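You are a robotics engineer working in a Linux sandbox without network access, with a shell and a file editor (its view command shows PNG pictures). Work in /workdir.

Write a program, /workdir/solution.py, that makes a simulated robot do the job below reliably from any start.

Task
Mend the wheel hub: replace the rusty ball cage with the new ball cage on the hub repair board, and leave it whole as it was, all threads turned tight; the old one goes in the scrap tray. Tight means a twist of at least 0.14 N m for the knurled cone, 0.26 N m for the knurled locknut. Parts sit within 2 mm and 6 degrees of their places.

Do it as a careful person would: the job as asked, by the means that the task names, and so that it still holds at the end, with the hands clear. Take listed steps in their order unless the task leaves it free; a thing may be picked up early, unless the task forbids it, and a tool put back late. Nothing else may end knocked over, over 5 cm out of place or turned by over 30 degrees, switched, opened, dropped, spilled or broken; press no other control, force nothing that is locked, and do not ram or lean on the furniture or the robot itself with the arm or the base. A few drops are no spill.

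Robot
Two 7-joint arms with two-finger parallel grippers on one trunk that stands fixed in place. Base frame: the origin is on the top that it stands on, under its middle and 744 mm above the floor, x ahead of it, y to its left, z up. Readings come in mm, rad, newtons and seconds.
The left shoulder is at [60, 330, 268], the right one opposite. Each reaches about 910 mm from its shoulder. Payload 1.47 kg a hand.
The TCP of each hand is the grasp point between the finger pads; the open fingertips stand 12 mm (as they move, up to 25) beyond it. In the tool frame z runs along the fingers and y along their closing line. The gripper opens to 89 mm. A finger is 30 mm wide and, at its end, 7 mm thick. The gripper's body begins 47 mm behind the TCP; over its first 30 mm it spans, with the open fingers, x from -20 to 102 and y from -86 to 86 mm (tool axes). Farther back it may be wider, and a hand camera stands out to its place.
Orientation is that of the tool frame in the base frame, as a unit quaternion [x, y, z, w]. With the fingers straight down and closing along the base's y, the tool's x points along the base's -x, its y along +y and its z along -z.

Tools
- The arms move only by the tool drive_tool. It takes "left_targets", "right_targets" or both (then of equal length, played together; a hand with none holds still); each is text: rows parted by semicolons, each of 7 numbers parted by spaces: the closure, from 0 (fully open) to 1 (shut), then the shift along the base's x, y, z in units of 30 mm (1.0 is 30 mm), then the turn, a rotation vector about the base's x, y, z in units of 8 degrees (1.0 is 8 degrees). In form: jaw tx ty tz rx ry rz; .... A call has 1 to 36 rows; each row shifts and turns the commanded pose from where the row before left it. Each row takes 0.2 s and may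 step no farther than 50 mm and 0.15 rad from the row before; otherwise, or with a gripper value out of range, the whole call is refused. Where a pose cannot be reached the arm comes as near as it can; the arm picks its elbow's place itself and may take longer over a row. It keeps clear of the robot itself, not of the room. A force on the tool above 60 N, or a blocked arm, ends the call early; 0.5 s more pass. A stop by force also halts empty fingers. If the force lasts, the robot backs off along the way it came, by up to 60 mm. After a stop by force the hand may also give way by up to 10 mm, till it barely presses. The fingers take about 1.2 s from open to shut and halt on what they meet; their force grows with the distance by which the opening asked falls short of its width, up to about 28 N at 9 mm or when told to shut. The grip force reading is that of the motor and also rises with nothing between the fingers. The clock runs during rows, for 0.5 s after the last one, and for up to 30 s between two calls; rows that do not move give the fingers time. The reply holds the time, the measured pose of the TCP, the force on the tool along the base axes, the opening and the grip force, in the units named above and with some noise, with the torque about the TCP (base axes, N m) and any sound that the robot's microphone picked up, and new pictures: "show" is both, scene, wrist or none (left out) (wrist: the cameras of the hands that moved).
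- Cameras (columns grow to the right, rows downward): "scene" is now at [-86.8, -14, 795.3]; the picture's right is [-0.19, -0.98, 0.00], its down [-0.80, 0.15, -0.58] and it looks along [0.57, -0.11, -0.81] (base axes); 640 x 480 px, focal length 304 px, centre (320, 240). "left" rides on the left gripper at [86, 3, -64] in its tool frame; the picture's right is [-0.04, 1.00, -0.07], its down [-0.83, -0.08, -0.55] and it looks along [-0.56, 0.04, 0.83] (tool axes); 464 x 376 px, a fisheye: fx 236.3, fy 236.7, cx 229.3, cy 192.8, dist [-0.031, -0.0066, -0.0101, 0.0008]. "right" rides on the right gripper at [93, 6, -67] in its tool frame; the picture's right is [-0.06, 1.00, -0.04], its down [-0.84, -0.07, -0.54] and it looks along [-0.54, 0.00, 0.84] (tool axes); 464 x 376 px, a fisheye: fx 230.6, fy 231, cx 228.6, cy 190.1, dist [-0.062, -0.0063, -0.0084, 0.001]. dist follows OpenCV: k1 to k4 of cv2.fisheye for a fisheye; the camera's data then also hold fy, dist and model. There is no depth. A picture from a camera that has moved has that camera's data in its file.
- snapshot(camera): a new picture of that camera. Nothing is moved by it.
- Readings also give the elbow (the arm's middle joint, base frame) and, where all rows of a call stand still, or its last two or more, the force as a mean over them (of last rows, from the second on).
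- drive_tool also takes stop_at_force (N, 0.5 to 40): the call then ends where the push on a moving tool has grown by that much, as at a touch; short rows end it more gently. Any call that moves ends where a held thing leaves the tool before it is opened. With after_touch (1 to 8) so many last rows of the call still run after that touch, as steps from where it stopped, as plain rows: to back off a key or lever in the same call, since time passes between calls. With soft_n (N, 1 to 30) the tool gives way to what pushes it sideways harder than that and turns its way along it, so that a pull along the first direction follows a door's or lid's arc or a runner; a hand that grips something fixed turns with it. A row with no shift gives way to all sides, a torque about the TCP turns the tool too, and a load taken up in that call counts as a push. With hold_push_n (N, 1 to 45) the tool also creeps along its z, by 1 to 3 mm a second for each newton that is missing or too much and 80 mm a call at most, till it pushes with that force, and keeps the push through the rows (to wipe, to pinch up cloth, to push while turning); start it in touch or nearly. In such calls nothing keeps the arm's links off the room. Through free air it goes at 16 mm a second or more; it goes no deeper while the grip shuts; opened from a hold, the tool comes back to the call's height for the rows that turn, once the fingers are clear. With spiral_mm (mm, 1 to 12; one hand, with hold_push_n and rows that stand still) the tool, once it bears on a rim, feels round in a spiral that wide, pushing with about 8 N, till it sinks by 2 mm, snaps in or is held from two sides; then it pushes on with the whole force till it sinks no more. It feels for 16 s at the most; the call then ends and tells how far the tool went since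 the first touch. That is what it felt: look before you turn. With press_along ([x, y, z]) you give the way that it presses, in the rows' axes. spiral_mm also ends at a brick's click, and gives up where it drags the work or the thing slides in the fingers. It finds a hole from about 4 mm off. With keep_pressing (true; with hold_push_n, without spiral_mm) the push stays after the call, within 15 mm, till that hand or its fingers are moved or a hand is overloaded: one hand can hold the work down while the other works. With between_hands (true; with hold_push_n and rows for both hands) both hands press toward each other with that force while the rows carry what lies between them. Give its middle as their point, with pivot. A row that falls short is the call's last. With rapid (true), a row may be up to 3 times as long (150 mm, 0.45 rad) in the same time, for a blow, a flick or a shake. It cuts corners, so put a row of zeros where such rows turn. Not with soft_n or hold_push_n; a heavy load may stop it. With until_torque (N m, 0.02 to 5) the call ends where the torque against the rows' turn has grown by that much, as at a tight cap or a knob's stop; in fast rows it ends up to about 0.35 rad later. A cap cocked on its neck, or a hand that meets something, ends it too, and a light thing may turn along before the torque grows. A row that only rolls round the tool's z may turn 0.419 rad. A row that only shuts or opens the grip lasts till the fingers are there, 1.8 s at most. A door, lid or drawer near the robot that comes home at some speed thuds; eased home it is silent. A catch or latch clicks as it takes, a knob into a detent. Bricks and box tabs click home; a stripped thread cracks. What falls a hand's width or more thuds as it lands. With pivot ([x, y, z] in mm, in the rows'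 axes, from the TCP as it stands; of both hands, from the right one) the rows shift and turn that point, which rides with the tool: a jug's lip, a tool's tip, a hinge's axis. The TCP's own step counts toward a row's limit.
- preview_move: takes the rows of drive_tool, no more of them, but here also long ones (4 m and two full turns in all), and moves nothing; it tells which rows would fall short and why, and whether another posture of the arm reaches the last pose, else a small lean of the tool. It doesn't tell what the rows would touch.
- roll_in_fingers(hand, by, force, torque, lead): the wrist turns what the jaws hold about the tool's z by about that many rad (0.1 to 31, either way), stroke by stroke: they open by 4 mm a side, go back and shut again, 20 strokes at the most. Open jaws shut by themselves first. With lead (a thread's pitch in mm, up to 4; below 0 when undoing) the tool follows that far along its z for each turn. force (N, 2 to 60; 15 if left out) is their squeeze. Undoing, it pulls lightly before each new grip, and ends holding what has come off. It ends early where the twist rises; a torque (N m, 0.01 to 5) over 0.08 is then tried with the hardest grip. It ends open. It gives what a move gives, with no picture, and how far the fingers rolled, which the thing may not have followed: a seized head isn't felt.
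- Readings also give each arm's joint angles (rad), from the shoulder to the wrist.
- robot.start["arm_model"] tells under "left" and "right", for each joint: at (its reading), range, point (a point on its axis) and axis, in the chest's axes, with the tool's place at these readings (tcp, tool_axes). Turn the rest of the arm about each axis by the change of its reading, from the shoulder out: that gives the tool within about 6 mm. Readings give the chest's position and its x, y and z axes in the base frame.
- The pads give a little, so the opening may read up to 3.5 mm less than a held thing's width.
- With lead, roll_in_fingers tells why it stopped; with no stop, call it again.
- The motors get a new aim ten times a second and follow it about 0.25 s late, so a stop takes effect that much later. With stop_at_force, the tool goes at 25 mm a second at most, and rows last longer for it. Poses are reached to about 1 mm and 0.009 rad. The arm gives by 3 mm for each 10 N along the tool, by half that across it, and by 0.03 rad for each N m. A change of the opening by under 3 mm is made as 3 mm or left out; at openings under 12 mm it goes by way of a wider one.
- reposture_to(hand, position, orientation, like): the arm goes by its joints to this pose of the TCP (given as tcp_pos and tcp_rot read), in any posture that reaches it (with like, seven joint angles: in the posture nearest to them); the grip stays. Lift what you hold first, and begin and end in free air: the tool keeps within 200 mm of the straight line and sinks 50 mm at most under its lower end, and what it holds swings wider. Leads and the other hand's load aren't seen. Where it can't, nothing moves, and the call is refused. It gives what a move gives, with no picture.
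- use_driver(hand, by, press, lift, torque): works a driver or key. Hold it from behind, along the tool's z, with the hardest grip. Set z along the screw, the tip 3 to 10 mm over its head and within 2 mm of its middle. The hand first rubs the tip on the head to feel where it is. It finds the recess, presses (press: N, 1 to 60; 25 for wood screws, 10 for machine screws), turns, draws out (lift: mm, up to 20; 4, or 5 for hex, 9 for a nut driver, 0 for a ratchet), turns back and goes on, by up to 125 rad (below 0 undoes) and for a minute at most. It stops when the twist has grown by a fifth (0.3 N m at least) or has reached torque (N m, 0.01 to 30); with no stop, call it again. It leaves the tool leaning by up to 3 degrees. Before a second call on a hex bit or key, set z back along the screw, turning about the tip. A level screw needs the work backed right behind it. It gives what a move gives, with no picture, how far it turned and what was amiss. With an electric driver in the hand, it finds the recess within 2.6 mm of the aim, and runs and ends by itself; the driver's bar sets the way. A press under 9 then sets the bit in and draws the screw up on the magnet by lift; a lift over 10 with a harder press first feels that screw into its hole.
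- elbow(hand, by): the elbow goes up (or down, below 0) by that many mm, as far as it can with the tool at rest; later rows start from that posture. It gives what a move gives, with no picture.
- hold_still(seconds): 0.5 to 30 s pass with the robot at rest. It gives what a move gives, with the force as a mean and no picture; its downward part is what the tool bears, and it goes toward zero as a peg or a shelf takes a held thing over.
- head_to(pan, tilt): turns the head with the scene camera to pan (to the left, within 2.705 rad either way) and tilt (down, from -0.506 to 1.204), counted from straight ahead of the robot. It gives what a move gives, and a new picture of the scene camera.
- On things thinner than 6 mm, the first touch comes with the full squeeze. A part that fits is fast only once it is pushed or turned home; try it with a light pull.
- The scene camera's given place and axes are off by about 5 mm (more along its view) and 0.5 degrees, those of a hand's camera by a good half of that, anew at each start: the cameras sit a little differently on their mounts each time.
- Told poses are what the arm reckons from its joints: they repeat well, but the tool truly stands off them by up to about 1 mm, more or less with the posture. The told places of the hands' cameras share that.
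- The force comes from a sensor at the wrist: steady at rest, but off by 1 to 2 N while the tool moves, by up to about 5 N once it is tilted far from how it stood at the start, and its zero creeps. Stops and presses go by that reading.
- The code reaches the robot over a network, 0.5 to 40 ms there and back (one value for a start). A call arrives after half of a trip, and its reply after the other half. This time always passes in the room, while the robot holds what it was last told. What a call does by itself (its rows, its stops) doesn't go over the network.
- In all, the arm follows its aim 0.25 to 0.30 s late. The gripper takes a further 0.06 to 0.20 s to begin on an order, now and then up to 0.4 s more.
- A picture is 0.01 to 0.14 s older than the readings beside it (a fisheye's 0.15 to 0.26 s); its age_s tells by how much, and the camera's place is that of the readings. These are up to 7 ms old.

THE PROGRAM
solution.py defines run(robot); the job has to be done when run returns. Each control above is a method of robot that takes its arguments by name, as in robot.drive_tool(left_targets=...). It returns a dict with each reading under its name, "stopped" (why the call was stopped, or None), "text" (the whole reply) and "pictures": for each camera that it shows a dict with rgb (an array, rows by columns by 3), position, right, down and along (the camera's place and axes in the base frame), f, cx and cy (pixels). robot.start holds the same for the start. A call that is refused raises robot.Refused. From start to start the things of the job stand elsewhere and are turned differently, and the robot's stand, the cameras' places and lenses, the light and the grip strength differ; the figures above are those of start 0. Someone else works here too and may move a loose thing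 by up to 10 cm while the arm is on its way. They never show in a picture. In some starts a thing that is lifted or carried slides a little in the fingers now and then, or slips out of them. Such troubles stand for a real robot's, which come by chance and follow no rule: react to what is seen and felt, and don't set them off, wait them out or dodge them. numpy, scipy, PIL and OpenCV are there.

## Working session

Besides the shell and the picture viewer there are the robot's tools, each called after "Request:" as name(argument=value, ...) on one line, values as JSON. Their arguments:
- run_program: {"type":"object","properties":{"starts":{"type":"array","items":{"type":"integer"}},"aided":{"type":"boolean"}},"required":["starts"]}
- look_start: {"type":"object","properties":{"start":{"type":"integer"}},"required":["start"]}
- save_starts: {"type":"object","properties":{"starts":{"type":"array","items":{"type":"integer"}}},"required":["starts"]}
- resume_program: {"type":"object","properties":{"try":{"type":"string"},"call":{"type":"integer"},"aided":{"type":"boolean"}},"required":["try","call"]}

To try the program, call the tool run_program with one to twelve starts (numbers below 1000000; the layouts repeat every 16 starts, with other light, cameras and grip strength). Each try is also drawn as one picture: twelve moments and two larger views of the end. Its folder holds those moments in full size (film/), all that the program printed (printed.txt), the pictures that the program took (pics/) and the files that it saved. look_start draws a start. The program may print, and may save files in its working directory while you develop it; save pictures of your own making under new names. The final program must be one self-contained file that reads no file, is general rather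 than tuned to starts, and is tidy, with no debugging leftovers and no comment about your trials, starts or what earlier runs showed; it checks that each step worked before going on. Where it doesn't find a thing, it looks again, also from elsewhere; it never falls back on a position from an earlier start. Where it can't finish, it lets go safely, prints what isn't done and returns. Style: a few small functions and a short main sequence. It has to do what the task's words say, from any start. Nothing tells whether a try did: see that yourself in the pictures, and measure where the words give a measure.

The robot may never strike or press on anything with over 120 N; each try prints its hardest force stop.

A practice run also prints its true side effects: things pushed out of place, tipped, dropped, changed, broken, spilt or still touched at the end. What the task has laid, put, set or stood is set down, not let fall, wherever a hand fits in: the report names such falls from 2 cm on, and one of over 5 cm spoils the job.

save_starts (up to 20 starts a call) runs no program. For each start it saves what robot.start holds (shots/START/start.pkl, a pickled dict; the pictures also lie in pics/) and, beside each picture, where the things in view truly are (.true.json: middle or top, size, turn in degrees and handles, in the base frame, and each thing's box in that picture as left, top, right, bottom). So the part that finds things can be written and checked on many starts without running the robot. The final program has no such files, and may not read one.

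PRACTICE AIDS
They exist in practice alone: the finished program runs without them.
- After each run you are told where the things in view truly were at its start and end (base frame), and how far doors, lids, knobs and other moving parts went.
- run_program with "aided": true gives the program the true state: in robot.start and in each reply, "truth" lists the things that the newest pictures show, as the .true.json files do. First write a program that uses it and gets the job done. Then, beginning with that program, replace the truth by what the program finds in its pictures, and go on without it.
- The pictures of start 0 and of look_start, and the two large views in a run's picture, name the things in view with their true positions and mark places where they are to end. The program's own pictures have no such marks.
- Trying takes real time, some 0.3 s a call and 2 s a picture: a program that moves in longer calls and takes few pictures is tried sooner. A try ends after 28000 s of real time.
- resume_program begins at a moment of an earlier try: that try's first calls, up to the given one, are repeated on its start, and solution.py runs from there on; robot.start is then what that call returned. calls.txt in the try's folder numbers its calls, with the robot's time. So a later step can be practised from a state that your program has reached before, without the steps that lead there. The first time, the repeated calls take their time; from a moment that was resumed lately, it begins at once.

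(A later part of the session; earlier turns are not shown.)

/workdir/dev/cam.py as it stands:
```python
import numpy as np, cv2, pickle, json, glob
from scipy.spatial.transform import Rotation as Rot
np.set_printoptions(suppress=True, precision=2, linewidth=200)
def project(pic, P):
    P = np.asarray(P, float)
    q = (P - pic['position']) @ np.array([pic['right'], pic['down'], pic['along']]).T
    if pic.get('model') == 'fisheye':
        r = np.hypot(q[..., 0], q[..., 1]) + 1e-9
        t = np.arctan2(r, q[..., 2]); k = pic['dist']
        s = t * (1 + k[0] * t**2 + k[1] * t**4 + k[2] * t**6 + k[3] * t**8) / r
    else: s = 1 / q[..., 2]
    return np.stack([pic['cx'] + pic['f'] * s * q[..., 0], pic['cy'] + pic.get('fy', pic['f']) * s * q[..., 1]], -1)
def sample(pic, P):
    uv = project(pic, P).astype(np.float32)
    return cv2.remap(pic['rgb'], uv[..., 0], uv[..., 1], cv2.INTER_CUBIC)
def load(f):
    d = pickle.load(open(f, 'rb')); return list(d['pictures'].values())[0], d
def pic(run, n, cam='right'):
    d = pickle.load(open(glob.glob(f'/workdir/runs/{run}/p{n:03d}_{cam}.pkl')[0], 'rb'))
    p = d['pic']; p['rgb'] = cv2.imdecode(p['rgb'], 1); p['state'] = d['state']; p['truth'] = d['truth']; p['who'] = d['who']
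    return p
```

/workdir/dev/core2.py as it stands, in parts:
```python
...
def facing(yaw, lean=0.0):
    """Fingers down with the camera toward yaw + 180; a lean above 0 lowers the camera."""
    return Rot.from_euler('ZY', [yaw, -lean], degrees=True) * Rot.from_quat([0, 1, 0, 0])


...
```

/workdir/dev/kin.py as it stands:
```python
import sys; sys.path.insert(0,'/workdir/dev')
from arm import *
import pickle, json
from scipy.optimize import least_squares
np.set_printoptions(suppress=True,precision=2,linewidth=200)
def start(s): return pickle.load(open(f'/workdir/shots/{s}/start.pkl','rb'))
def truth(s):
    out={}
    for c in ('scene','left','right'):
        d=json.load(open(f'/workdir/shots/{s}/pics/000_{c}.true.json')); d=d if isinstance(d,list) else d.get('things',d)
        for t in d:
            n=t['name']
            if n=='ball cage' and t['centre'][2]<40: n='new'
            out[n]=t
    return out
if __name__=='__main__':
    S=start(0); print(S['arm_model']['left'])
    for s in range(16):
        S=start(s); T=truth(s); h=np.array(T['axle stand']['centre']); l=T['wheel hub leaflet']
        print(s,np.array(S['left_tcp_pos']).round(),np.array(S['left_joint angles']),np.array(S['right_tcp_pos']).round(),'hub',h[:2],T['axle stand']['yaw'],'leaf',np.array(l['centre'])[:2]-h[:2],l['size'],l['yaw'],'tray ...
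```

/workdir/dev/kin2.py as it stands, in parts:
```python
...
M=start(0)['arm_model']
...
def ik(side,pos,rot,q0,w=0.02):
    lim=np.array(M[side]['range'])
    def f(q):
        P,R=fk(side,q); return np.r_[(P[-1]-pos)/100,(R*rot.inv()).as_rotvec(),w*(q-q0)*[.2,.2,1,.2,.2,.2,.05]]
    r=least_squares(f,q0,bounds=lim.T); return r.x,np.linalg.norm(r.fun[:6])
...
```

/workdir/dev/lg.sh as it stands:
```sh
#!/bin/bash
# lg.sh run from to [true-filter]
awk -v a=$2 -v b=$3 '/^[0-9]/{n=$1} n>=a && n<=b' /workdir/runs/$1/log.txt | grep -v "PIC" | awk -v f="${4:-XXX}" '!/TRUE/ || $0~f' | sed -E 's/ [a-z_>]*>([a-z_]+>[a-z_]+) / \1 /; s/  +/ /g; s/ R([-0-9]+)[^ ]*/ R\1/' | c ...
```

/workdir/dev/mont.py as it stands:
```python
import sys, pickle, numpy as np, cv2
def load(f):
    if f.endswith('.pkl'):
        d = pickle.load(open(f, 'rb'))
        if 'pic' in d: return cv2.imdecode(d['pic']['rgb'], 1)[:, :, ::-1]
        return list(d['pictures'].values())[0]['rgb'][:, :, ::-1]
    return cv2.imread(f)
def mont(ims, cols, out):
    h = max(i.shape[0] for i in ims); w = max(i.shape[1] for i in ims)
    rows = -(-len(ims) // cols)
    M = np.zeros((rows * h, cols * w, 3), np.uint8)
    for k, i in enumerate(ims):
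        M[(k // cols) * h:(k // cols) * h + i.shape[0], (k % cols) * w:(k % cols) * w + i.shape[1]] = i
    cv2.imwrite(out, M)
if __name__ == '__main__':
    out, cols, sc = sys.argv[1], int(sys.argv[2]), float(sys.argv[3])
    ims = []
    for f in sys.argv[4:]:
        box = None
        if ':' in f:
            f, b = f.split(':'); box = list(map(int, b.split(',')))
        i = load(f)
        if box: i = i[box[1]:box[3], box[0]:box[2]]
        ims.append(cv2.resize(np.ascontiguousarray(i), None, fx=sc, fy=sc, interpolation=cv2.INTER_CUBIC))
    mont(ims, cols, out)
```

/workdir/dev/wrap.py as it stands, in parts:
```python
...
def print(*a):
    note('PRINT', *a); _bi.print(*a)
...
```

Request:
run_program(starts=[16,17,20,22,24,31], aided=true)

```text
start 16: the program ran to its end; ended at 974 s after 596 calls; force stops 0; side effects: none; picture: runs/016_start16/film.png
truly, at the start (base frame, mm): ball cage middle [547.0, -259.0, 23.0], turned 1.0 degrees; hub shell middle [346.0, -234.0, 98.0], turned -12.0 degrees; ball cage middle [346.0, -234.0, 136.0], turned -12.0 degrees; knurled cone middle [346.0, -234.0, 141.0], turned -12.0 degrees; knurled locknut middle [346.0, -234.0, 163.0], turned 59.0 degrees; overhaul scrap top [547.0, -112.0, 13.0], turned -173.0 degrees; axle stand middle [346.0, -234.0, 90.0], turned -12.0 degrees; wheel hub leaflet middle [321.0, 121.0, 129.0], turned -10.0 degrees; hub repair board middle [401.0, -216.0, 21.0], turned 1.0 degrees; scrap tray middle [547.0, -112.0, 22.0], turned -173.0 degrees
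truly, at the end (base frame, mm): ball cage middle [348.0, -237.0, 61.0], turned 3.0 degrees; hub shell middle [348.0, -236.0, 98.0], turned -11.0 degrees; knurled cone middle [347.0, -237.0, 141.0], turned 80.0 degrees; knurled locknut middle [347.0, -237.0, 162.0], turned -147.0 degrees; rusty ball cage middle [548.0, -113.0, 16.0], turned 60.0 degrees; overhaul scrap top [548.0, -114.0, 13.0], turned -173.0 degrees; axle stand middle [347.0, -237.0, 90.0], turned -12.0 degrees; wheel hub leaflet middle [321.0, 121.0, 129.0], turned -10.0 degrees; hub repair board middle [402.0, -218.0, 21.0], turned 2.0 degrees; scrap tray middle [548.0, -114.0, 22.0], turned -173.0 degrees
The hub is mended.

start 17: the program ran to its end; ended at 65 s after 42 calls; force stops 0; side effects: none; picture: runs/016_start17/film.png
truly, at the start (base frame, mm): ball cage middle [508.0, -258.0, 22.0], turned 173.0 degrees; hub shell middle [320.0, -238.0, 86.0], turned -13.0 degrees; ball cage middle [320.0, -238.0, 119.0], turned -13.0 degrees; knurled cone middle [320.0, -238.0, 124.0], turned -13.0 degrees; knurled locknut middle [320.0, -238.0, 142.0], turned -13.0 degrees; overhaul scrap top [495.0, -128.0, 12.0], turned -177.0 degrees; wheel hub leaflet middle [319.0, 87.0, 126.0], turned 4.0 degrees; scrap tray middle [495.0, -128.0, 22.0], turned -177.0 degrees; axle stand middle [320.0, -238.0, 80.0], turned -13.0 degrees; hub repair board middle [369.0, -217.0, 20.0], turned 1.0 degrees
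truly, at the end (base frame, mm): ball cage middle [508.0, -258.0, 22.0], turned 173.0 degrees; hub shell middle [320.0, -238.0, 86.0], turned -13.0 degrees; ball cage middle [320.0, -238.0, 119.0], turned -13.0 degrees; knurled cone middle [320.0, -238.0, 124.0], turned -13.0 degrees; knurled locknut middle [320.0, -238.0, 142.0], turned -13.0 degrees; overhaul scrap top [495.0, -128.0, 12.0], turned -177.0 degrees; axle stand middle [320.0, -238.0, 80.0], turned -13.0 degrees; hub repair board middle [369.0, -217.0, 20.0], turned 1.0 degrees; wheel hub leaflet middle [319.0, 87.0, 126.0], turned 4.0 degrees; scrap tray middle [495.0, -128.0, 22.0], turned -177.0 degrees
Trouble: the left hand does not get to [ 243. -199.   89.].
Not done: the left hand does not get to [ 236. -194.  200.], and the steps after that.

start 20: the program ran to its end; ended at 500 s after 326 calls; force stops 0; side effects: none; picture: runs/016_start20/film.png
truly, at the start (base frame, mm): hub shell middle [350.0, -197.0, 95.0], turned -7.0 degrees; ball cage middle [567.0, -210.0, 25.0], turned 4.0 degrees; axle spacer middle [350.0, -197.0, 147.0], turned -7.0 degrees; knurled cone middle [350.0, -197.0, 136.0], turned 116.0 degrees; knurled locknut middle [350.0, -197.0, 157.0], turned 80.0 degrees; rusty ball cage middle [350.0, -197.0, 130.0], turned -7.0 degrees; overhaul scrap top [496.0, -309.0, 15.0], turned 82.0 degrees; wheel hub leaflet middle [355.0, 154.0, 123.0], turned 3.0 degrees; scrap tray middle [496.0, -309.0, 24.0], turned 82.0 degrees; axle stand middle [350.0, -197.0, 87.0], turned -7.0 degrees; hub repair board middle [419.0, -177.0, 23.0], turned 5.0 degrees; folded blue t-shirt middle [804.0, 27.0, 48.0]
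truly, at the end (base frame, mm): hub shell middle [351.0, -199.0, 95.0], turned 3.0 degrees; ball cage middle [568.0, -211.0, 25.0], turned 4.0 degrees; axle spacer middle [450.0, -157.0, 15.0], turned -13.0 degrees; knurled cone middle [496.0, -130.0, 18.0], turned -169.0 degrees; knurled locknut middle [459.0, -209.0, 15.0], turned 57.0 degrees; rusty ball cage middle [351.0, -199.0, 130.0], turned 2.0 degrees; overhaul scrap top [496.0, -310.0, 15.0], turned 83.0 degrees; wheel hub leaflet middle [355.0, 154.0, 123.0], turned 3.0 degrees; scrap tray middle [496.0, -310.0, 24.0], turned 83.0 degrees; axle stand middle [350.0, -199.0, 87.0], turned -8.0 degrees; hub repair board middle [420.0, -177.0, 23.0], turned 5.0 degrees
Trouble: the rusty cage is not in the fingers.
Trouble: the rusty cage is not in the fingers.
Trouble: the rusty cage is not in the fingers.
Not done: scrap the rusty cage, and the steps after that.

start 22: the program ran to its end; ended at 1013 s after 573 calls; force stops 0; side effects: none; picture: runs/016_start22/film.png
truly, at the start (base frame, mm): hub shell middle [324.0, -206.0, 86.0], turned 16.0 degrees; ball cage middle [525.0, -240.0, 19.0], turned -4.0 degrees; knurled cone middle [324.0, -206.0, 125.0], turned 16.0 degrees; knurled locknut middle [324.0, -206.0, 145.0], turned 164.0 degrees; rusty ball cage middle [324.0, -206.0, 120.0], turned 16.0 degrees; overhaul scrap top [508.0, -118.0, 10.0], turned -180.0 degrees; wheel hub leaflet middle [403.0, 144.0, 117.0], turned 1.0 degrees; scrap tray middle [508.0, -118.0, 21.0], turned -180.0 degrees; axle stand middle [324.0, -206.0, 79.0], turned 16.0 degrees; hub repair board middle [389.0, -200.0, 17.0], turned 1.0 degrees
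truly, at the end (base frame, mm): hub shell middle [324.0, -207.0, 86.0], turned 15.0 degrees; ball cage middle [324.0, -207.0, 120.0], turned 52.0 degrees; knurled cone middle [324.0, -208.0, 125.0], turned 115.0 degrees; knurled locknut middle [324.0, -208.0, 144.0], turned -19.0 degrees; rusty ball cage middle [506.0, -119.0, 14.0], turned 12.0 degrees; overhaul scrap top [508.0, -119.0, 10.0], turned -180.0 degrees; wheel hub leaflet middle [403.0, 144.0, 117.0], turned 1.0 degrees; axle stand middle [324.0, -208.0, 79.0], turned 15.0 degrees; hub repair board middle [389.0, -201.0, 17.0], turned 2.0 degrees; scrap tray middle [508.0, -119.0, 21.0], turned -180.0 degrees
The hub is mended.

start 24: the program ran to its end; ended at 180 s after 128 calls; force stops 0; side effects: none; picture: runs/016_start24/film.png
truly, at the start (base frame, mm): ball cage middle [507.0, -309.0, 22.0], turned -5.0 degrees; hub shell middle [323.0, -254.0, 97.0], turned 1.0 degrees; ball cage middle [323.0, -254.0, 134.0], turned 1.0 degrees; axle spacer middle [323.0, -254.0, 152.0], turned 1.0 degrees; knurled cone middle [323.0, -254.0, 140.0], turned 1.0 degrees; knurled locknut middle [323.0, -254.0, 160.0], turned 1.0 degrees; overhaul scrap top [513.0, -226.0, 13.0], turned -178.0 degrees; wheel hub leaflet middle [408.0, 77.0, 129.0], turned -5.0 degrees; axle stand middle [323.0, -254.0, 90.0], turned 1.0 degrees; scrap tray middle [513.0, -226.0, 24.0], turned -178.0 degrees; hub repair board middle [373.0, -253.0, 20.0], turned -5.0 degrees
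truly, at the end (base frame, mm): ball cage middle [507.0, -309.0, 22.0], turned -5.0 degrees; hub shell middle [323.0, -254.0, 97.0], turned 1.0 degrees; ball cage middle [323.0, -254.0, 134.0], turned 1.0 degrees; knurled cone middle [323.0, -254.0, 140.0], turned 1.0 degrees; knurled locknut middle [323.0, -254.0, 160.0], turned 1.0 degrees; overhaul scrap top [513.0, -226.0, 13.0], turned -178.0 degrees; axle stand middle [323.0, -254.0, 90.0], turned 1.0 degrees; hub repair board middle [373.0, -253.0, 20.0], turned -5.0 degrees; wheel hub leaflet middle [408.0, 77.0, 129.0], turned -5.0 degrees; scrap tray middle [513.0, -226.0, 24.0], turned -178.0 degrees
Trouble: it found no way there; nothing moved.
Trouble: it found no way there; nothing moved.
Trouble: it found no way there; nothing moved.
Not done: take off the locknut, and the steps after that.

start 31: the program ran to its end; ended at 895 s after 554 calls; force stops 0; side effects: none; picture: runs/016_start31/film.png
truly, at the start (base frame, mm): hub shell middle [322.0, -221.0, 93.0], turned 9.0 degrees; ball cage middle [545.0, -290.0, 18.0], turned -67.0 degrees; knurled cone middle [322.0, -221.0, 136.0], turned 9.0 degrees; knurled locknut middle [322.0, -221.0, 156.0], turned 9.0 degrees; rusty ball cage middle [322.0, -221.0, 130.0], turned 9.0 degrees; overhaul scrap top [540.0, -188.0, 7.0], turned -8.0 degrees; wheel hub leaflet middle [437.0, 84.0, 133.0], turned 5.0 degrees; axle stand middle [322.0, -221.0, 85.0], turned 9.0 degrees; hub repair board middle [402.0, -230.0, 16.0], turned -5.0 degrees; scrap tray middle [540.0, -188.0, 17.0], turned -8.0 degrees
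truly, at the end (base frame, mm): hub shell middle [323.0, -223.0, 93.0], turned 8.0 degrees; ball cage middle [323.0, -223.0, 130.0], turned -1.0 degrees; knurled cone middle [323.0, -224.0, 136.0], turned -37.0 degrees; knurled locknut middle [323.0, -224.0, 156.0], turned 152.0 degrees; rusty ball cage middle [541.0, -193.0, 11.0], turned 11.0 degrees; overhaul scrap top [542.0, -189.0, 7.0], turned -8.0 degrees; axle stand middle [323.0, -224.0, 85.0], turned 8.0 degrees; hub repair board middle [403.0, -231.0, 16.0], turned -5.0 degrees; wheel hub leaflet middle [437.0, 84.0, 133.0], turned 5.0 degrees; scrap tray middle [542.0, -189.0, 17.0], turned -8.0 degrees
The hub is mended.
```

```bash
cd /workdir; for s in 17 24 16; do echo S$s; grep "LEFT\|REFUSED" runs/016_start$s/log.txt | head -8 | cut -c1-330; done; python3 - <<'E'
import pickle,glob
for s in range(16):
    d=pickle.load(open(f'shots/{s}/start.pkl','rb')); print(s,d['left_tcp_pos'],d['left_joint angles'])
print([j['range'] for j in d['arm_model']['left']['joints']] if 'joints' in d['arm_model']['left'] else d['arm_model']['left'].keys())
E
cat dev/kin2.py
```

```text
S17
1 1s survey>move LEFT 389.8,-38.1,414.5 R0,0,-0.1 F0,-0.1,-0.3 T0 g88.9/0.1  
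2 4s survey>move LEFT 359.6,170.2,414 R0.1,0,-0.1 F0,-0.1,0.4 T0 g88.9/0  
34 54s take_off>hold_stand>move LEFT 243.4,-114.8,364 R0.2,0.1,0.2 F0.1,0.1,0.2 T0 g0/21.4  
35 57s take_off>hold_stand>reposture reposture_to LEFT 226,-185.1,237.8 R51.6,-0.1,-39.8 F-0.1,0,-0.3 T0.01 g0/21.7  
36 58s take_off>hold_stand>move LEFT 227,-186.2,215.4 R51.6,-0.1,-39.8 F0.2,-0.2,-0.1 T0 g0/21.9  
# REFUSED let_go>rest>reposture reposture_to it found no way there; nothing moved
40 64s let_go>free_stand LEFT 216.5,-179.2,239.4 R51.4,-0.1,-40 F0.3,-0.1,-0.7 T-0.02 g0/21.3  
41 65s let_go>free_stand>move LEFT 220.3,-180.9,229.6 R51.5,-0.1,-40 F0.2,-0.1,-0.9 T0 g0/22  
S24
1 2s survey>move LEFT 387.3,-56,414.9 R0,0,0 F-0.1,0.4,0 T0 g88.7/0.2  
2 4s survey>move LEFT 359,169.5,414.3 R0,0,-0.1 F0.1,-0.4,0.3 T0.01 g88.7/0  
34 52s take_off>hold_stand>move LEFT 239.5,-129.8,367.1 R-0.2,0.1,-0.1 F-0.1,0.7,0.3 T0.01 g0/17.8  
# REFUSED take_off>hold_stand>reposture reposture_to it found no way there; nothing moved
39 59s let_go>free_stand LEFT 228.5,-124.1,393 R-0.2,0.1,-0.2 F0.2,0.2,0.3 T0 g0/18  
40 61s let_go>free_stand>move LEFT 236.9,-209.9,226.3 R-0.2,0.1,-0.2 F-0.2,0.2,0.1 T0 g0/17.3  
41 63s let_go>free_stand>move LEFT 242.3,-129.6,365.1 R-0.2,0.1,-0.2 F0.3,0.3,-0.2 T0 g0/17.7  
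42 67s let_go>free_stand>move LEFT 359.6,169.6,415.4 R-0.1,0,0.1 F0,0.1,0.2 T0 g0/17.3  
S16
1 1s survey>move LEFT 315.3,-55.8,414.8 R-0.1,0,0.1 F0.2,0.3,-0.1 T0 g88.8/0  
2 3s survey>move LEFT 360.5,170.7,414.9 R-0.1,-0,-0.1 F0.1,0,0.2 T0.01 g88.8/0.1  
34 52s take_off>hold_stand>move LEFT 263.7,-110,366.4 R0.1,0.1,0 F-0.1,0.1,0 T0 g0/17.9  
35 55s take_off>hold_stand>reposture reposture_to LEFT 245.3,-179.6,241 R54.2,-0.1,-40.1 F0.5,0.2,0.3 T-0.04 g0/17.7  
36 56s take_off>hold_stand>move LEFT 250,-184,110.9 R54.3,0,-40.1 F0.3,0.3,0.6 T-0.04 g0/18.1  
37 58s take_off>hold_stand>move LEFT 290.6,-209.4,65.4 R54.5,0.1,-40.1 F0.5,0.1,0.3 T-0.03 g0/18  
38 61s take_off>hold_stand>feel LEFT 290.5,-209.8,52.2 R54.3,0,-40.1 F0.3,0.3,1 T-0.05 g0/17.8 saf=3.0 row 11 (left hand): TOUCH
39 63s take_off>hold_stand LEFT 290.5,-210.2,52 R54.6,-0,-40.7 F-3.1,9.6,18.8 T0.06 g0/17.5 hold_push_n=20 press_along=[0, 0, -1] keep_pressing=True 
0 [315.4, -52.0, 396.4] [0.789, -0.035, 0.187, 1.595, 0.005, 1.585, -2.166]
1 [386.5, -63.6, 322.7] [0.721, 0.112, 0.169, 1.637, -0.019, 1.393, -2.25]
2 [317.9, -41.2, 370.0] [0.813, -0.082, 0.141, 1.724, 0.012, 1.499, -2.189]
3 [462.7, 16.1, 351.3] [0.433, 0.122, 0.251, 1.545, -0.03, 1.48, -2.457]
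4 [391.0, -11.5, 397.5] [0.518, 0.023, 0.286, 1.529, -0.005, 1.592, -2.337]
5 [316.1, -51.6, 377.1] [0.958, -0.051, 0.021, 1.67, 0.002, 1.522, -2.162]
6 [386.1, -63.4, 314.4] [0.721, 0.11, 0.168, 1.663, -0.019, 1.37, -2.25]
7 [461.9, 27.6, 337.9] [0.464, 0.087, 0.194, 1.623, -0.017, 1.433, -2.482]
8 [319.0, -28.1, 413.2] [0.819, -0.082, 0.119, 1.599, 0.009, 1.625, -2.206]
9 [391.4, -2.2, 405.3] [0.712, 0.005, 0.073, 1.525, 0.0, 1.611, -2.354]
10 [384.7, -74.6, 386.9] [0.744, 0.176, 0.175, 1.372, -0.031, 1.597, -2.225]
11 [319.1, -29.0, 408.2] [0.831, -0.086, 0.108, 1.618, 0.009, 1.609, -2.203]
12 [317.9, -38.1, 395.4] [0.803, -0.073, 0.148, 1.642, 0.01, 1.573, -2.19]
13 [390.1, -32.1, 308.7] [0.73, 0.037, 0.105, 1.768, -0.003, 1.339, -2.307]
14 [462.6, -10.9, 295.7] [0.569, 0.169, 0.148, 1.642, -0.026, 1.332, -2.421]
15 [462.2, -27.4, 336.9] [0.599, 0.215, 0.15, 1.466, -0.033, 1.464, -2.393]
dict_keys(['at', 'range', 'point', 'axis', 'slides', 'tcp', 'tool_axes'])
from kin import *
M=start(0)['arm_model']
def fk(side,q):
    m=M[side]; R=Rot.identity(); t=np.zeros(3); pts=[]
    for p,a,q0,qq in zip(m['point'],m['axis'],m['at'],q):
        p=np.array(p); pts.append(R.apply(p)+t)
        r=Rot.from_rotvec(np.array(a)*(qq-q0))
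        t=t+R.apply(p-r.apply(p)); R=R*r
    pts.append(R.apply(m['tcp'])+t)
    return np.array(pts)+[0,0,268], R*Rot.from_matrix(np.array(m['tool_axes']).T)
def ik(side,pos,rot,q0,w=0.02):
    lim=np.array(M[side]['range'])
    def f(q):
        P,R=fk(side,q); return np.r_[(P[-1]-pos)/100,(R*rot.inv()).as_rotvec(),w*(q-q0)*[.2,.2,1,.2,.2,.2,.05]]
    r=least_squares(f,q0,bounds=lim.T); return r.x,np.linalg.norm(r.fun[:6])
def seg(P): return np.concatenate([np.linspace(a,b,12) for a,b in zip(P[:-1],P[1:])])
def leaf(l):
    L,W,H=l['size']; u,v=np.meshgrid(np.linspace(-.5,.5,40),np.linspace(-1,1,61))
    return Rot.from_euler('z',l['yaw'],degrees=True).apply(np.c_[u.ravel()*L,v.ravel()*W/2,(1-abs(v.ravel()))*H])+[*l['centre'][:2],0]
if __name__=='__main__':
  for d in (135,150,165):
    for lean in (40,):
        for roll in (90,-90):
            out=[];Q=[]
            for s in (1,3,8,9,13,14):
                T=truth(s); h=np.array([*T['axle stand']['centre'][:2],30])
                R=facing(d+180,lean)*Rot.from_euler('z',roll,degrees=True)
                p=h+[-42,12,0]-R.apply([0,0,24])
                q,e=ik('left',p,R,np.array([1.2,0,0,1.9,0,1.3,-1.8 if roll<0 else -1.]))
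                P,_=fk('left',q); S=seg(P)
                out.append([e,np.linalg.norm(S[:,None]-leaf(T['wheel hub leaflet'])[None],axis=2).min(),np.linalg.norm(S[:,None]-np.linspace([10,0,80],[-100,0,795],30)[None],axis=2).min(),np.linalg.norm(S-[60,-330,268],axis=1).min()]);Q.append(q)
            out=np.array(out); print(d,lean,roll,'cam',R.apply([86,0,-88]).round(),'err',out[:,0].max().round(2),'leaf/pole/shoulder',out[:,1:].min(0).round(),Q[1])
```

```bash
cd /workdir && for s in 20 22 31; do echo S$s; grep "^# FLOOR" runs/016_start$s/log.txt; grep -A6 "grip_upper_cage>feel" runs/016_start$s/log.txt | grep -v TRUE | cut -c1-150 | head -12; done
```

```text
S20
# FLOOR 9.900049399901196 1.0092105263157893 [0. 2. 0.]
227 352s scrap>grip_upper_cage>feel 350.4,-207.2,145.3 R-90,90,0 F0.2,-0.4,0.6 T0.06 g32.1/0.1 saf=3.0 row 8: TOUCH
228 358s scrap>jaws 350.4,-207.2,145.4 R-90,90,0 F0.1,-0.2,0.3 T0.06 g28.8/27.5  
229 360s scrap>lift>feel 349.8,-207,188.6 R-89.8,90,0 F0.1,-0.3,-0.4 T0.03 g0/21.5 saf=8 
--
273 421s scrap>grip_upper_cage>feel 349.8,-207.4,145.2 R90.1,89.9,179.9 F0.1,-0.5,0.4 T0.06 g32.1/0 saf=3.0 row 8: TOUCH
274 422s scrap>jaws 349.9,-207.4,145.3 R45,89.9,135 F0.2,-0.6,0.2 T0.07 g28.8/27.9  row 2: the held thing left the tool; the commanded pose is now the
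275 424s scrap>lift>feel 350.2,-207.6,187.9 R45,89.8,135 F0.8,-0.7,-1.1 T0.03 g28.8/28.3 saf=8 
--
319 484s scrap>grip_upper_cage>feel 350.2,-207.5,145.3 R-90,90,0 F0.2,-0.4,1.1 T0.02 g32.1/0.1 saf=3.0 row 8: TOUCH
320 490s scrap>jaws 350.2,-207.5,145.4 R-90,90,0 F0.3,-0.3,0.3 T0.08 g28.8/28.1  
321 492s scrap>lift>feel 350.1,-207.4,188.3 R-18.5,89.8,71.6 F0.8,-0.8,-1.1 T0.03 g28.8/27.9 saf=8 
S22
# FLOOR 5.600197597431237 0.964472709226776 [-3.5 -0.5  0. ]
233 357s scrap>grip_upper_cage>feel 323.3,-214.8,136.2 R-90.2,90,0 F-0.5,0.2,0.8 T-0.12 g30.8/0.4 saf=3.0 row 7: TOUCH
234 359s scrap>jaws 323.2,-214.8,136.3 R-90.2,90,0 F-0.5,0.3,0.4 T-0.1 g24.8/28.3  
235 361s scrap>lift>feel 323.5,-215.3,177.8 R-90,90,0 F-0.7,0.1,0 T-0.11 g24.8/27.5 saf=8 
236 362s scrap>lift>rise>move 323.9,-215.6,189.1 R-90.2,90,0 F-0.7,0.2,0.1 T-0.11 g24.8/27.6  
S31
# FLOOR 3.500246997777019 1.0684200776390538 [-2. -2.  0.]
252 395s scrap>grip_upper_cage>feel 322.4,-229.3,146.4 R135,89.9,-135 F-1.2,1,0.8 T-0.16 g33.4/0.6 saf=3.0 row 7: TOUCH
253 397s scrap>jaws 322.4,-229.3,146.8 R-90,90,0 F-1.2,1.4,2.5 T-0.15 g27.4/27.9  
254 399s scrap>lift>feel 322.7,-229.7,191.2 R-90,90,0 F-1.3,1.4,-0.2 T-0.17 g27.4/28 saf=8 
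255 400s scrap>lift>rise>move 323.1,-230.1,203.6 R-90,90,0 F-1.3,1.5,-0.3 T-0.18 g27.4/28.5  
```

```bash
cd /workdir && dev/lg.sh 016_start20 226 232 'rusty|shell' 200; dev/lg.sh 016_start20 272 281 'rusty|shell' 260; python3 - <<'E'
import sys; sys.path.insert(0,'dev')
from cam import *
for s in (16,17,20,22,24,31):
    for f in sorted(glob.glob(f'runs/016_start{s}/p0[0-3]*_right.pkl'))[-1:]:
        d=pickle.load(open(f,'rb')); print(s,d['state']['right_joint angles'],d['state']['right_elbow'],d['state']['right_tcp_pos'])
for r in ('013_start17','013_start8'):
    d=pickle.load(open(sorted(glob.glob(f'runs/{r}/p*_right.pkl'))[0],'rb')); print(r,d['state']['right_joint angles'],d['state']['right_elbow'],d['state']['left_joint angles'],d['state']['left_elbow'])
E
grep "^# AXLE" runs/016_start16/log.txt | sed 's/  */ /g'
```

```text
226 350s grip_upper_cage>move 350.1,-206.7,151.9 R-89 F0.2,-0.3,-0.2 T0.05 g32.1/0.1 
227 352s grip_upper_cage>feel 350.4,-207.2,145.3 R-90 F0.2,-0.4,0.6 T0.06 g32.1/0.1 saf=3.0 row 8: TOUCH
228 358s scrap>jaws 350.4,-207.2,145.4 R-90 F0.1,-0.2,0.3 T0.06 g28.8/27.5 
 TRUE hub shell 349 -199 95 yaw -8.0 tilt 1
 TRUE rusty ball cage 349 -199 130 yaw -9.0 tilt 1
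229 360s lift>feel 349.8,-207,188.6 R-89 F0.1,-0.3,-0.4 T0.03 g0/21.5 saf=8 
 TRUE hub shell 350 -199 95 yaw 4.0 tilt 0
 TRUE rusty ball cage 351 -199 130 yaw -11.0 tilt 0
230 361s rise>move 349.6,-207.3,200.4 R-90 F0,0.1,-0.3 T0.02 g0/21.4 
# PRINT Trouble: the rusty cage is not in the fingers.
231 362s let_go>jaws 349.7,-207.3,200.4 R45 F0.1,-0.2,-0.5 T0.04 g8/0 
232 364s rest>move 349.6,-207.4,275.3 R-90 F-0.1,-0.4,-0.3 T0.02 g8/0 
272 418s grip_upper_cage>move 349.4,-207.4,152.3 R90 F0.3,-0.3,-0.2 T0.09 g32.1/0.2 
273 421s grip_upper_cage>feel 349.8,-207.4,145.2 R90 F0.1,-0.5,0.4 T0.06 g32.1/0 saf=3.0 row 8: TOUCH
274 422s scrap>jaws 349.9,-207.4,145.3 R45 F0.2,-0.6,0.2 T0.07 g28.8/27.9 row 2: the held thing left the tool; the commanded pose is now the measured one
 TRUE hub shell 351 -199 95 yaw 5.0 tilt 2
 TRUE rusty ball cage 352 -199 130 yaw -11.0 tilt 1
275 424s lift>feel 350.2,-207.6,187.9 R45 F0.8,-0.7,-1.1 T0.03 g28.8/28.3 saf=8 
 TRUE hub shell 349 -200 137 yaw 5.0 tilt 5
 TRUE rusty ball cage 352 -199 173 yaw -11.0 tilt 0
276 425s rise>move 350.3,-207.7,200 R-90 F0.9,-0.2,-1.3 T0.04 g28.8/28 
 TRUE hub shell 349 -200 149 yaw 5.0 tilt 5
 TRUE rusty ball cage 352 -199 184 yaw -11.0 tilt 0
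# PRINT Trouble: the rusty cage is not in the fingers.
277 426s let_go>jaws 350.2,-207.7,200.9 R-90 F0,-0.3,-0.2 T0.04 g36.8/0.1 
 TRUE hub shell 351 -199 95 yaw 5.0 tilt 0
 TRUE rusty ball cage 351 -199 130 yaw -5.0 tilt 0
278 427s rest>move 349.8,-207.4,275.1 R-90 F0.1,-0.1,-0.2 T0.05 g36.8/0 
279 431s rest>move 399.9,-330.7,339.8 R179 F0.5,0.1,-0.1 T0.01 g36.8/0 
280 432s rest>reposture reposture_to 399.9,-330.2,339.8 R179 F0.4,-0.2,-0.2 T0.01 g36.8/0 
281 435s look_down>move 345.2,-264,209.5 R-89 F0.1,-0.3,-0.3 T0.03 g36.8/0.1 
16 [0.037, 0.08, -0.183, 1.993, 0.394, 1.154, -1.89] [134.9, -337.0, 555.9] [540.8, -325.1, 219.2]
17 [0.098, -0.024, -0.236, 2.18, 0.393, 1.066, -1.915] [105.0, -338.0, 561.9] [502.7, -322.3, 196.9]
20 [0.0, 0.148, -0.037, 1.939, 0.396, 1.107, -1.803] [154.9, -332.0, 550.1] [563.7, -276.2, 209.8]
22 [0.122, 0.033, -0.227, 2.11, 0.414, 1.082, -1.892] [121.9, -333.8, 558.9] [520.5, -305.0, 199.3]
24 [0.058, -0.021, -0.314, 2.11, 0.36, 1.169, -1.984] [105.2, -344.1, 561.9] [498.9, -373.1, 216.4]
31 [0.072, 0.101, -0.281, 1.983, 0.4, 1.169, -1.963] [141.0, -339.0, 553.9] [539.4, -354.0, 212.8]
013_start17 [0.141, -0.625, 0.19, 2.784, 0.138, 0.976, 0.22] [-70.1, -338.2, 535.9] [1.225, 0.492, 0.009, 2.056, -1.696, 0.367, 0.576] [121.9, 156.0, 501.8]
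013_start8 [0.11, -0.668, 0.162, 2.752, 0.117, 1.052, 0.18] [-80.9, -337.0, 530.0] [1.035, 0.513, 0.225, 2.033, -1.726, 0.431, 0.511] [145.7, 162.1, 498.0]
# AXLE [ 346.19 -233.97 0. ] [-0.1 -0.02 0. ] [ 0.15 -0.55 0.16 2.67 0.1 1.02 0.24] [-1.4 3.5 20.1]
# AXLE [ 346.53 -234.96 0. ] [ 0.34 -0.99 0. ] [ 0.15 -0.55 0.16 2.67 0.1 1.02 0.24] [-0.4 2. 20.3]
# AXLE [ 346.54 -235.23 0. ] [ 0. -0.27 0. ] [ 0.16 -0.55 0.15 2.67 0.1 1.02 0.24] [-0.4 1.5 19.8]
# AXLE [ 346.91 -235.4 0. ] [ 0.37 -0.17 0. ] [-0.01 -0.56 0.31 2.67 0.2 1.03 0.15] [0.2 0.3 0.1]
# AXLE [ 346.38 -234.82 0. ] [-0.53 0.58 0. ] [ 0.02 -0.56 0.29 2.67 0.18 1.03 0.17] [0.3 0.4 0.5]
# AXLE [ 346.7 -235.24 0. ] [ 0.33 -0.42 0. ] [ 0.12 -0.55 0.19 2.67 0.12 1.02 0.22] [0.4 0.2 0.3]
# AXLE [ 346.37 -235.01 0. ] [-0.33 0.23 0. ] [ 0.49 -0.54 -0.16 2.67 -0.1 1.02 0.41] [0.3 0.1 0.5]
# AXLE [ 346.69 -235.47 0. ] [ 0.32 -0.46 0. ] [ 0.73 -0.59 -0.39 2.66 -0.25 1.04 0.53] [-1.7 3. 20. ]
# AXLE [ 347.15 -236.26 0. ] [ 0.46 -0.79 0. ] [ 2.32 1.01 -2.18 2.61 0.79 1.35 -0.38] [-0.4 1. 19. ]
# AXLE [ 347.33 -236.06 0. ] [0.18 0.2 0. ] [ 2.34 0.98 -2.19 2.61 0.77 1.33 -0.36] [-0.2 0.6 19.2]
```

```bash
cd /workdir && ls runs/016_start17/film; sed -n 33,42p runs/016_start17/calls.txt | cut -c1-260; python3 dev/mont.py /tmp/a.png 2 1 $(ls runs/016_start17/film/* | tail -2)
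```

```text
00_0s.png
01_7s.png
02_8s.png
03_13s.png
04_20s.png
05_30s.png
06_36s.png
07_42s.png
08_47s.png
09_54s.png
10_60s.png
11_65s.png
33 51.0 s drive_tool
34 54.0 s drive_tool
35 56.7 s reposture_to
36 57.5 s drive_tool
37 58.8 s drive_tool
38 60.2 s drive_tool
39 61.6 s drive_tool
40 64.3 s drive_tool
41 65.0 s drive_tool
```

View /tmp/a.png

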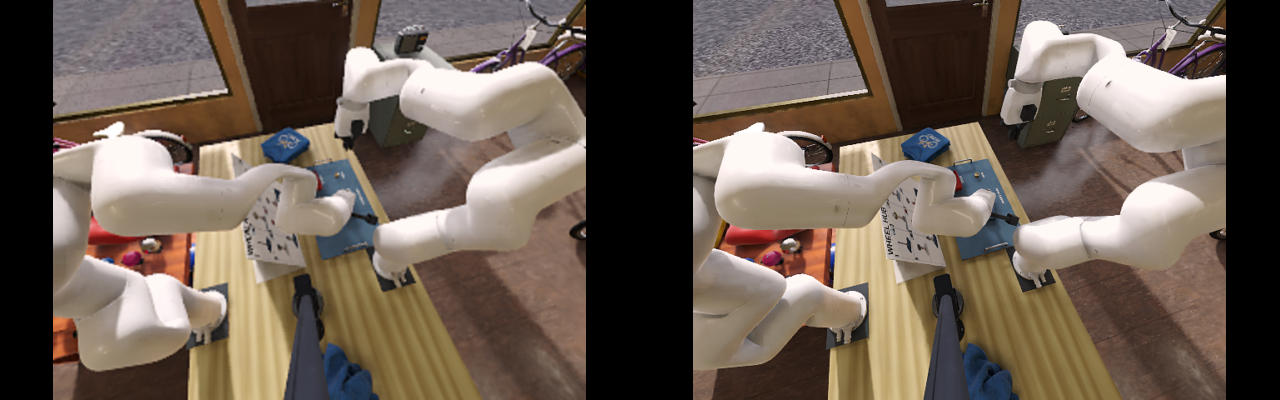

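```bash
cd /workdir/dev && python3 - <<'E'
from kin2 import *
import core2 as C
print(np.round(M['left']['range'],2).tolist())
for h in ([290,-254],[362,-254],[290,-173],[362,-173]):
  spot=np.array([h[0]-40,h[1]+14,30.])
  for roll in (90,):
    R=C.facing(np.degrees(np.arctan2(spot[1],spot[0])),40)*Rot.from_euler('z',roll,degrees=True)
    q=np.array([1.2,.1,0,2.1,-1.2,.5,-2.7])
    for to in (spot+[-45,30,190],spot,np.array([*h,0])+[-80,124,340],C.LEFT_REST):
        q,e=ik('left',to-R.apply(C.TIPS),R,q); print(h,to.round(),q.round(2),round(e,3))
E
cd ..; for s in 16 22 31 20; do echo S$s $(grep "^# \(STACK\|SLIDE\|TIGHT\|RUST\|PEG\|TRAY\|SPOT\)" runs/016_start$s/log.txt | sed -E 's/# //; s/STACK //; s/to top [^ ]+ to seat//; s/([0-9]\.[0-9][0-9])[0-9]+/\1/; s/ +0\.\]/]/; s/locknut/nut/; s/\. / /g' | tr '\n' ';'); grep "^# LOOK" runs/016_start$s/log.txt | awk '{printf "%s:%s ",$3,$4}'; echo; grep "^# FLOOR" runs/016_start$s/log.txt | awk '{printf "k=%.3f ",$4}'; grep "lift>feel\|slide_on>hover" runs/016_start$s/log.txt | grep -o " g[0-9.]*" | uniq | tr -d '\n'; echo; done
```

```text
[[-3.05, 3.05], [-2.02, 2.06], [-3.05, 3.05], [-0.05, 3.16], [-3.05, 3.05], [-1.66, 3.11], [-3.05, 3.05]]
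[290, -254] [ 205. -210.  220.] [ 3.05 -0.65 -1.4   2.22 -1.51  1.07 -3.05] 0.04
[290, -254] [ 250. -240.   30.] [ 3.05 -1.62 -1.73  2.3  -2.51  1.22 -3.05] 0.28
[290, -254] [ 210 -130  340] [ 3.05 -1.13 -0.89  2.26 -1.57  1.79 -3.05] 0.19
[290, -254] [360. 170. 390.] [ 3.05 -1.67 -0.11  2.19 -1.25  2.79 -3.05] 0.588
[362, -254] [ 277. -210.  220.] [-0.08  0.71  1.67  2.13 -1.56  1.13 -3.05] 0.048
[362, -254] [ 322. -240.   30.] [ 0.11  1.38  1.4   2.04 -2.19  1.34 -3.05] 0.0
[362, -254] [ 282 -130  340] [-0.27  1.02  2.18  2.21 -1.57  1.64 -3.05] 0.216
[362, -254] [360. 170. 390.] [ 0.2   1.63  3.05  2.14 -1.29  3.11 -3.05] 0.412
[290, -173] [ 205. -129.  220.] [ 2.14 -0.3  -0.64  2.42 -1.1   0.83 -3.05] 0.003
[290, -173] [ 250. -159.   30.] [ 1.88  0.4  -0.63  2.29 -1.56  0.24 -2.43] 0.0
[290, -173] [210 -49 340] [ 3.   -1.24 -0.71  2.36 -1.43  2.01 -3.05] 0.001
[290, -173] [360. 170. 390.] [ 3.05 -1.66 -0.14  2.24 -1.33  2.81 -3.05] 0.425
[362, -173] [ 277. -129.  220.] [ 2.36 -0.31 -0.98  2.34 -1.17  0.85 -3.05] 0.003
[362, -173] [ 322. -159.   30.] [ 2.02  0.61 -0.95  2.24 -1.2   0.01 -2.68] 0.0
[362, -173] [282 -49 340] [ 2.98 -1.32 -0.77  2.3  -1.57  2.1  -3.05] 0.067
[362, -173] [360. 170. 390.] [ 3.05 -1.65 -0.16  2.26 -1.38  2.82 -3.05] 0.337
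S16 SPOT [ 92 -58.] 38.0;nut 2.11;SPOT [ 93 -56.] 38.19;spacer 1.11;SPOT [141 -83.] 38.34;cone 0.71;SPOT [108 -8.] 38.57;RUST 0.26;hub shell 1.09;SPOT [-30 105.] 55.0;TRAY 10.05;PEG 17.90;SLIDE new cage 0.9;SLIDE hub shell 0.3;hub shell 0.89;SLIDE cone 5.5;cone 5.21;cone 0.81;TIGHT cone 1.4 [ 0.05 -0.21 -0.25];SLIDE spacer 0.2;spacer 0.71;SLIDE nut 6.6;nut 6.41;nut 0.61;TIGHT nut 1.4 [ 0.07 0.08 -0.24];
52:0.73 52:0.86 52:0.85 28:0.98 28:0.98 0:0.92 0:0.91 28:0.98 56:0.89 27:0.78 19:1.0 26:0.93 
k=1.075  g25.9 g19.2 g26.7 g54.8 g27.5 g28.1 g54.8 g26.7 g19.2 g25.1
S22 SPOT [ 87 -64.] 38.19;nut 2.31;SPOT [ 90 -61.] 38.0;spacer 0.82;SPOT [108 -16.] 38.16;cone 0.84;SPOT [104 30.] 38.74;RUST 0.82;TRAY 17.60;PEG 16.39;SLIDE new cage 5.6;new cage 0.82;SLIDE cone 32.5;SLIDE cone 5.2;cone 5.24;cone 0.94;TIGHT cone 1.4 [ 0.02 -0.06 -0.17];SLIDE spacer 0.7;spacer 0.82;SLIDE nut 12.0;SLIDE nut 7.0;nut 6.91;nut 1.11;TIGHT nut 1.0 [ 0.08 0 -0.12];
52:0.92 52:0.9 52:0.89 25:0.99 25:0.98 0:0.89 0:0.88 25:0.98 24:0.77 17:0.99 23:0.89 
k=0.964  g22.8 g17.2 g24 g24.8 g24 g17.2 g23.2
S31 SPOT [ 85 -70.] 55.0;nut 0.57;nut 1.87;SPOT [ 85 -70.] 54.0;spacer 0.92;SPOT [134 -62.] 38.18;cone 0.66;SPOT [106 -21.] 38.74;RUST 0.79;TRAY 17.24;PEG 18.19;SLIDE new cage 5.8;new cage 0.69;SLIDE cone 36.2;SLIDE cone 4.8;cone 4.86;cone 0.56;TIGHT cone 1.4 [ 0.11 -0.26 -0.21];SLIDE spacer 0.1;spacer 0.42;SLIDE nut 7.3;nut 7.27;nut 0.57;TIGHT nut 1.4 [-0.18 0.3 -0.12];
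52:0.8 52:0.93 52:0.93 28:0.98 28:0.98 0:0.91 0:0.91 28:0.98 27:0.74 19:1.0 26:0.94 
k=1.068  g25.5 g19.4 g26.2 g27.4 g27.7 g27 g18.6 g25.5
S20 SPOT [108 -13.] 38.55;nut 2.95;SPOT [108 -11.] 38.75;spacer 0.72;SPOT [100 42.] 38.18;cone 1.0;SPOT [146 69.] 38.15;RUST 0.90;
52:0.82 52:0.93 52:0.93 26:0.98 26:0.98 52:0.93 52:0.92 26:0.48 26:0.5 26:0.49 26:0.5 26:0.5 52:0.93 52:0.92 26:0.48 26:0.5 26:0.49 26:0.5 26:0.58 
k=1.009  g23.9 g18.1 g24.8 g0 g28.8
```

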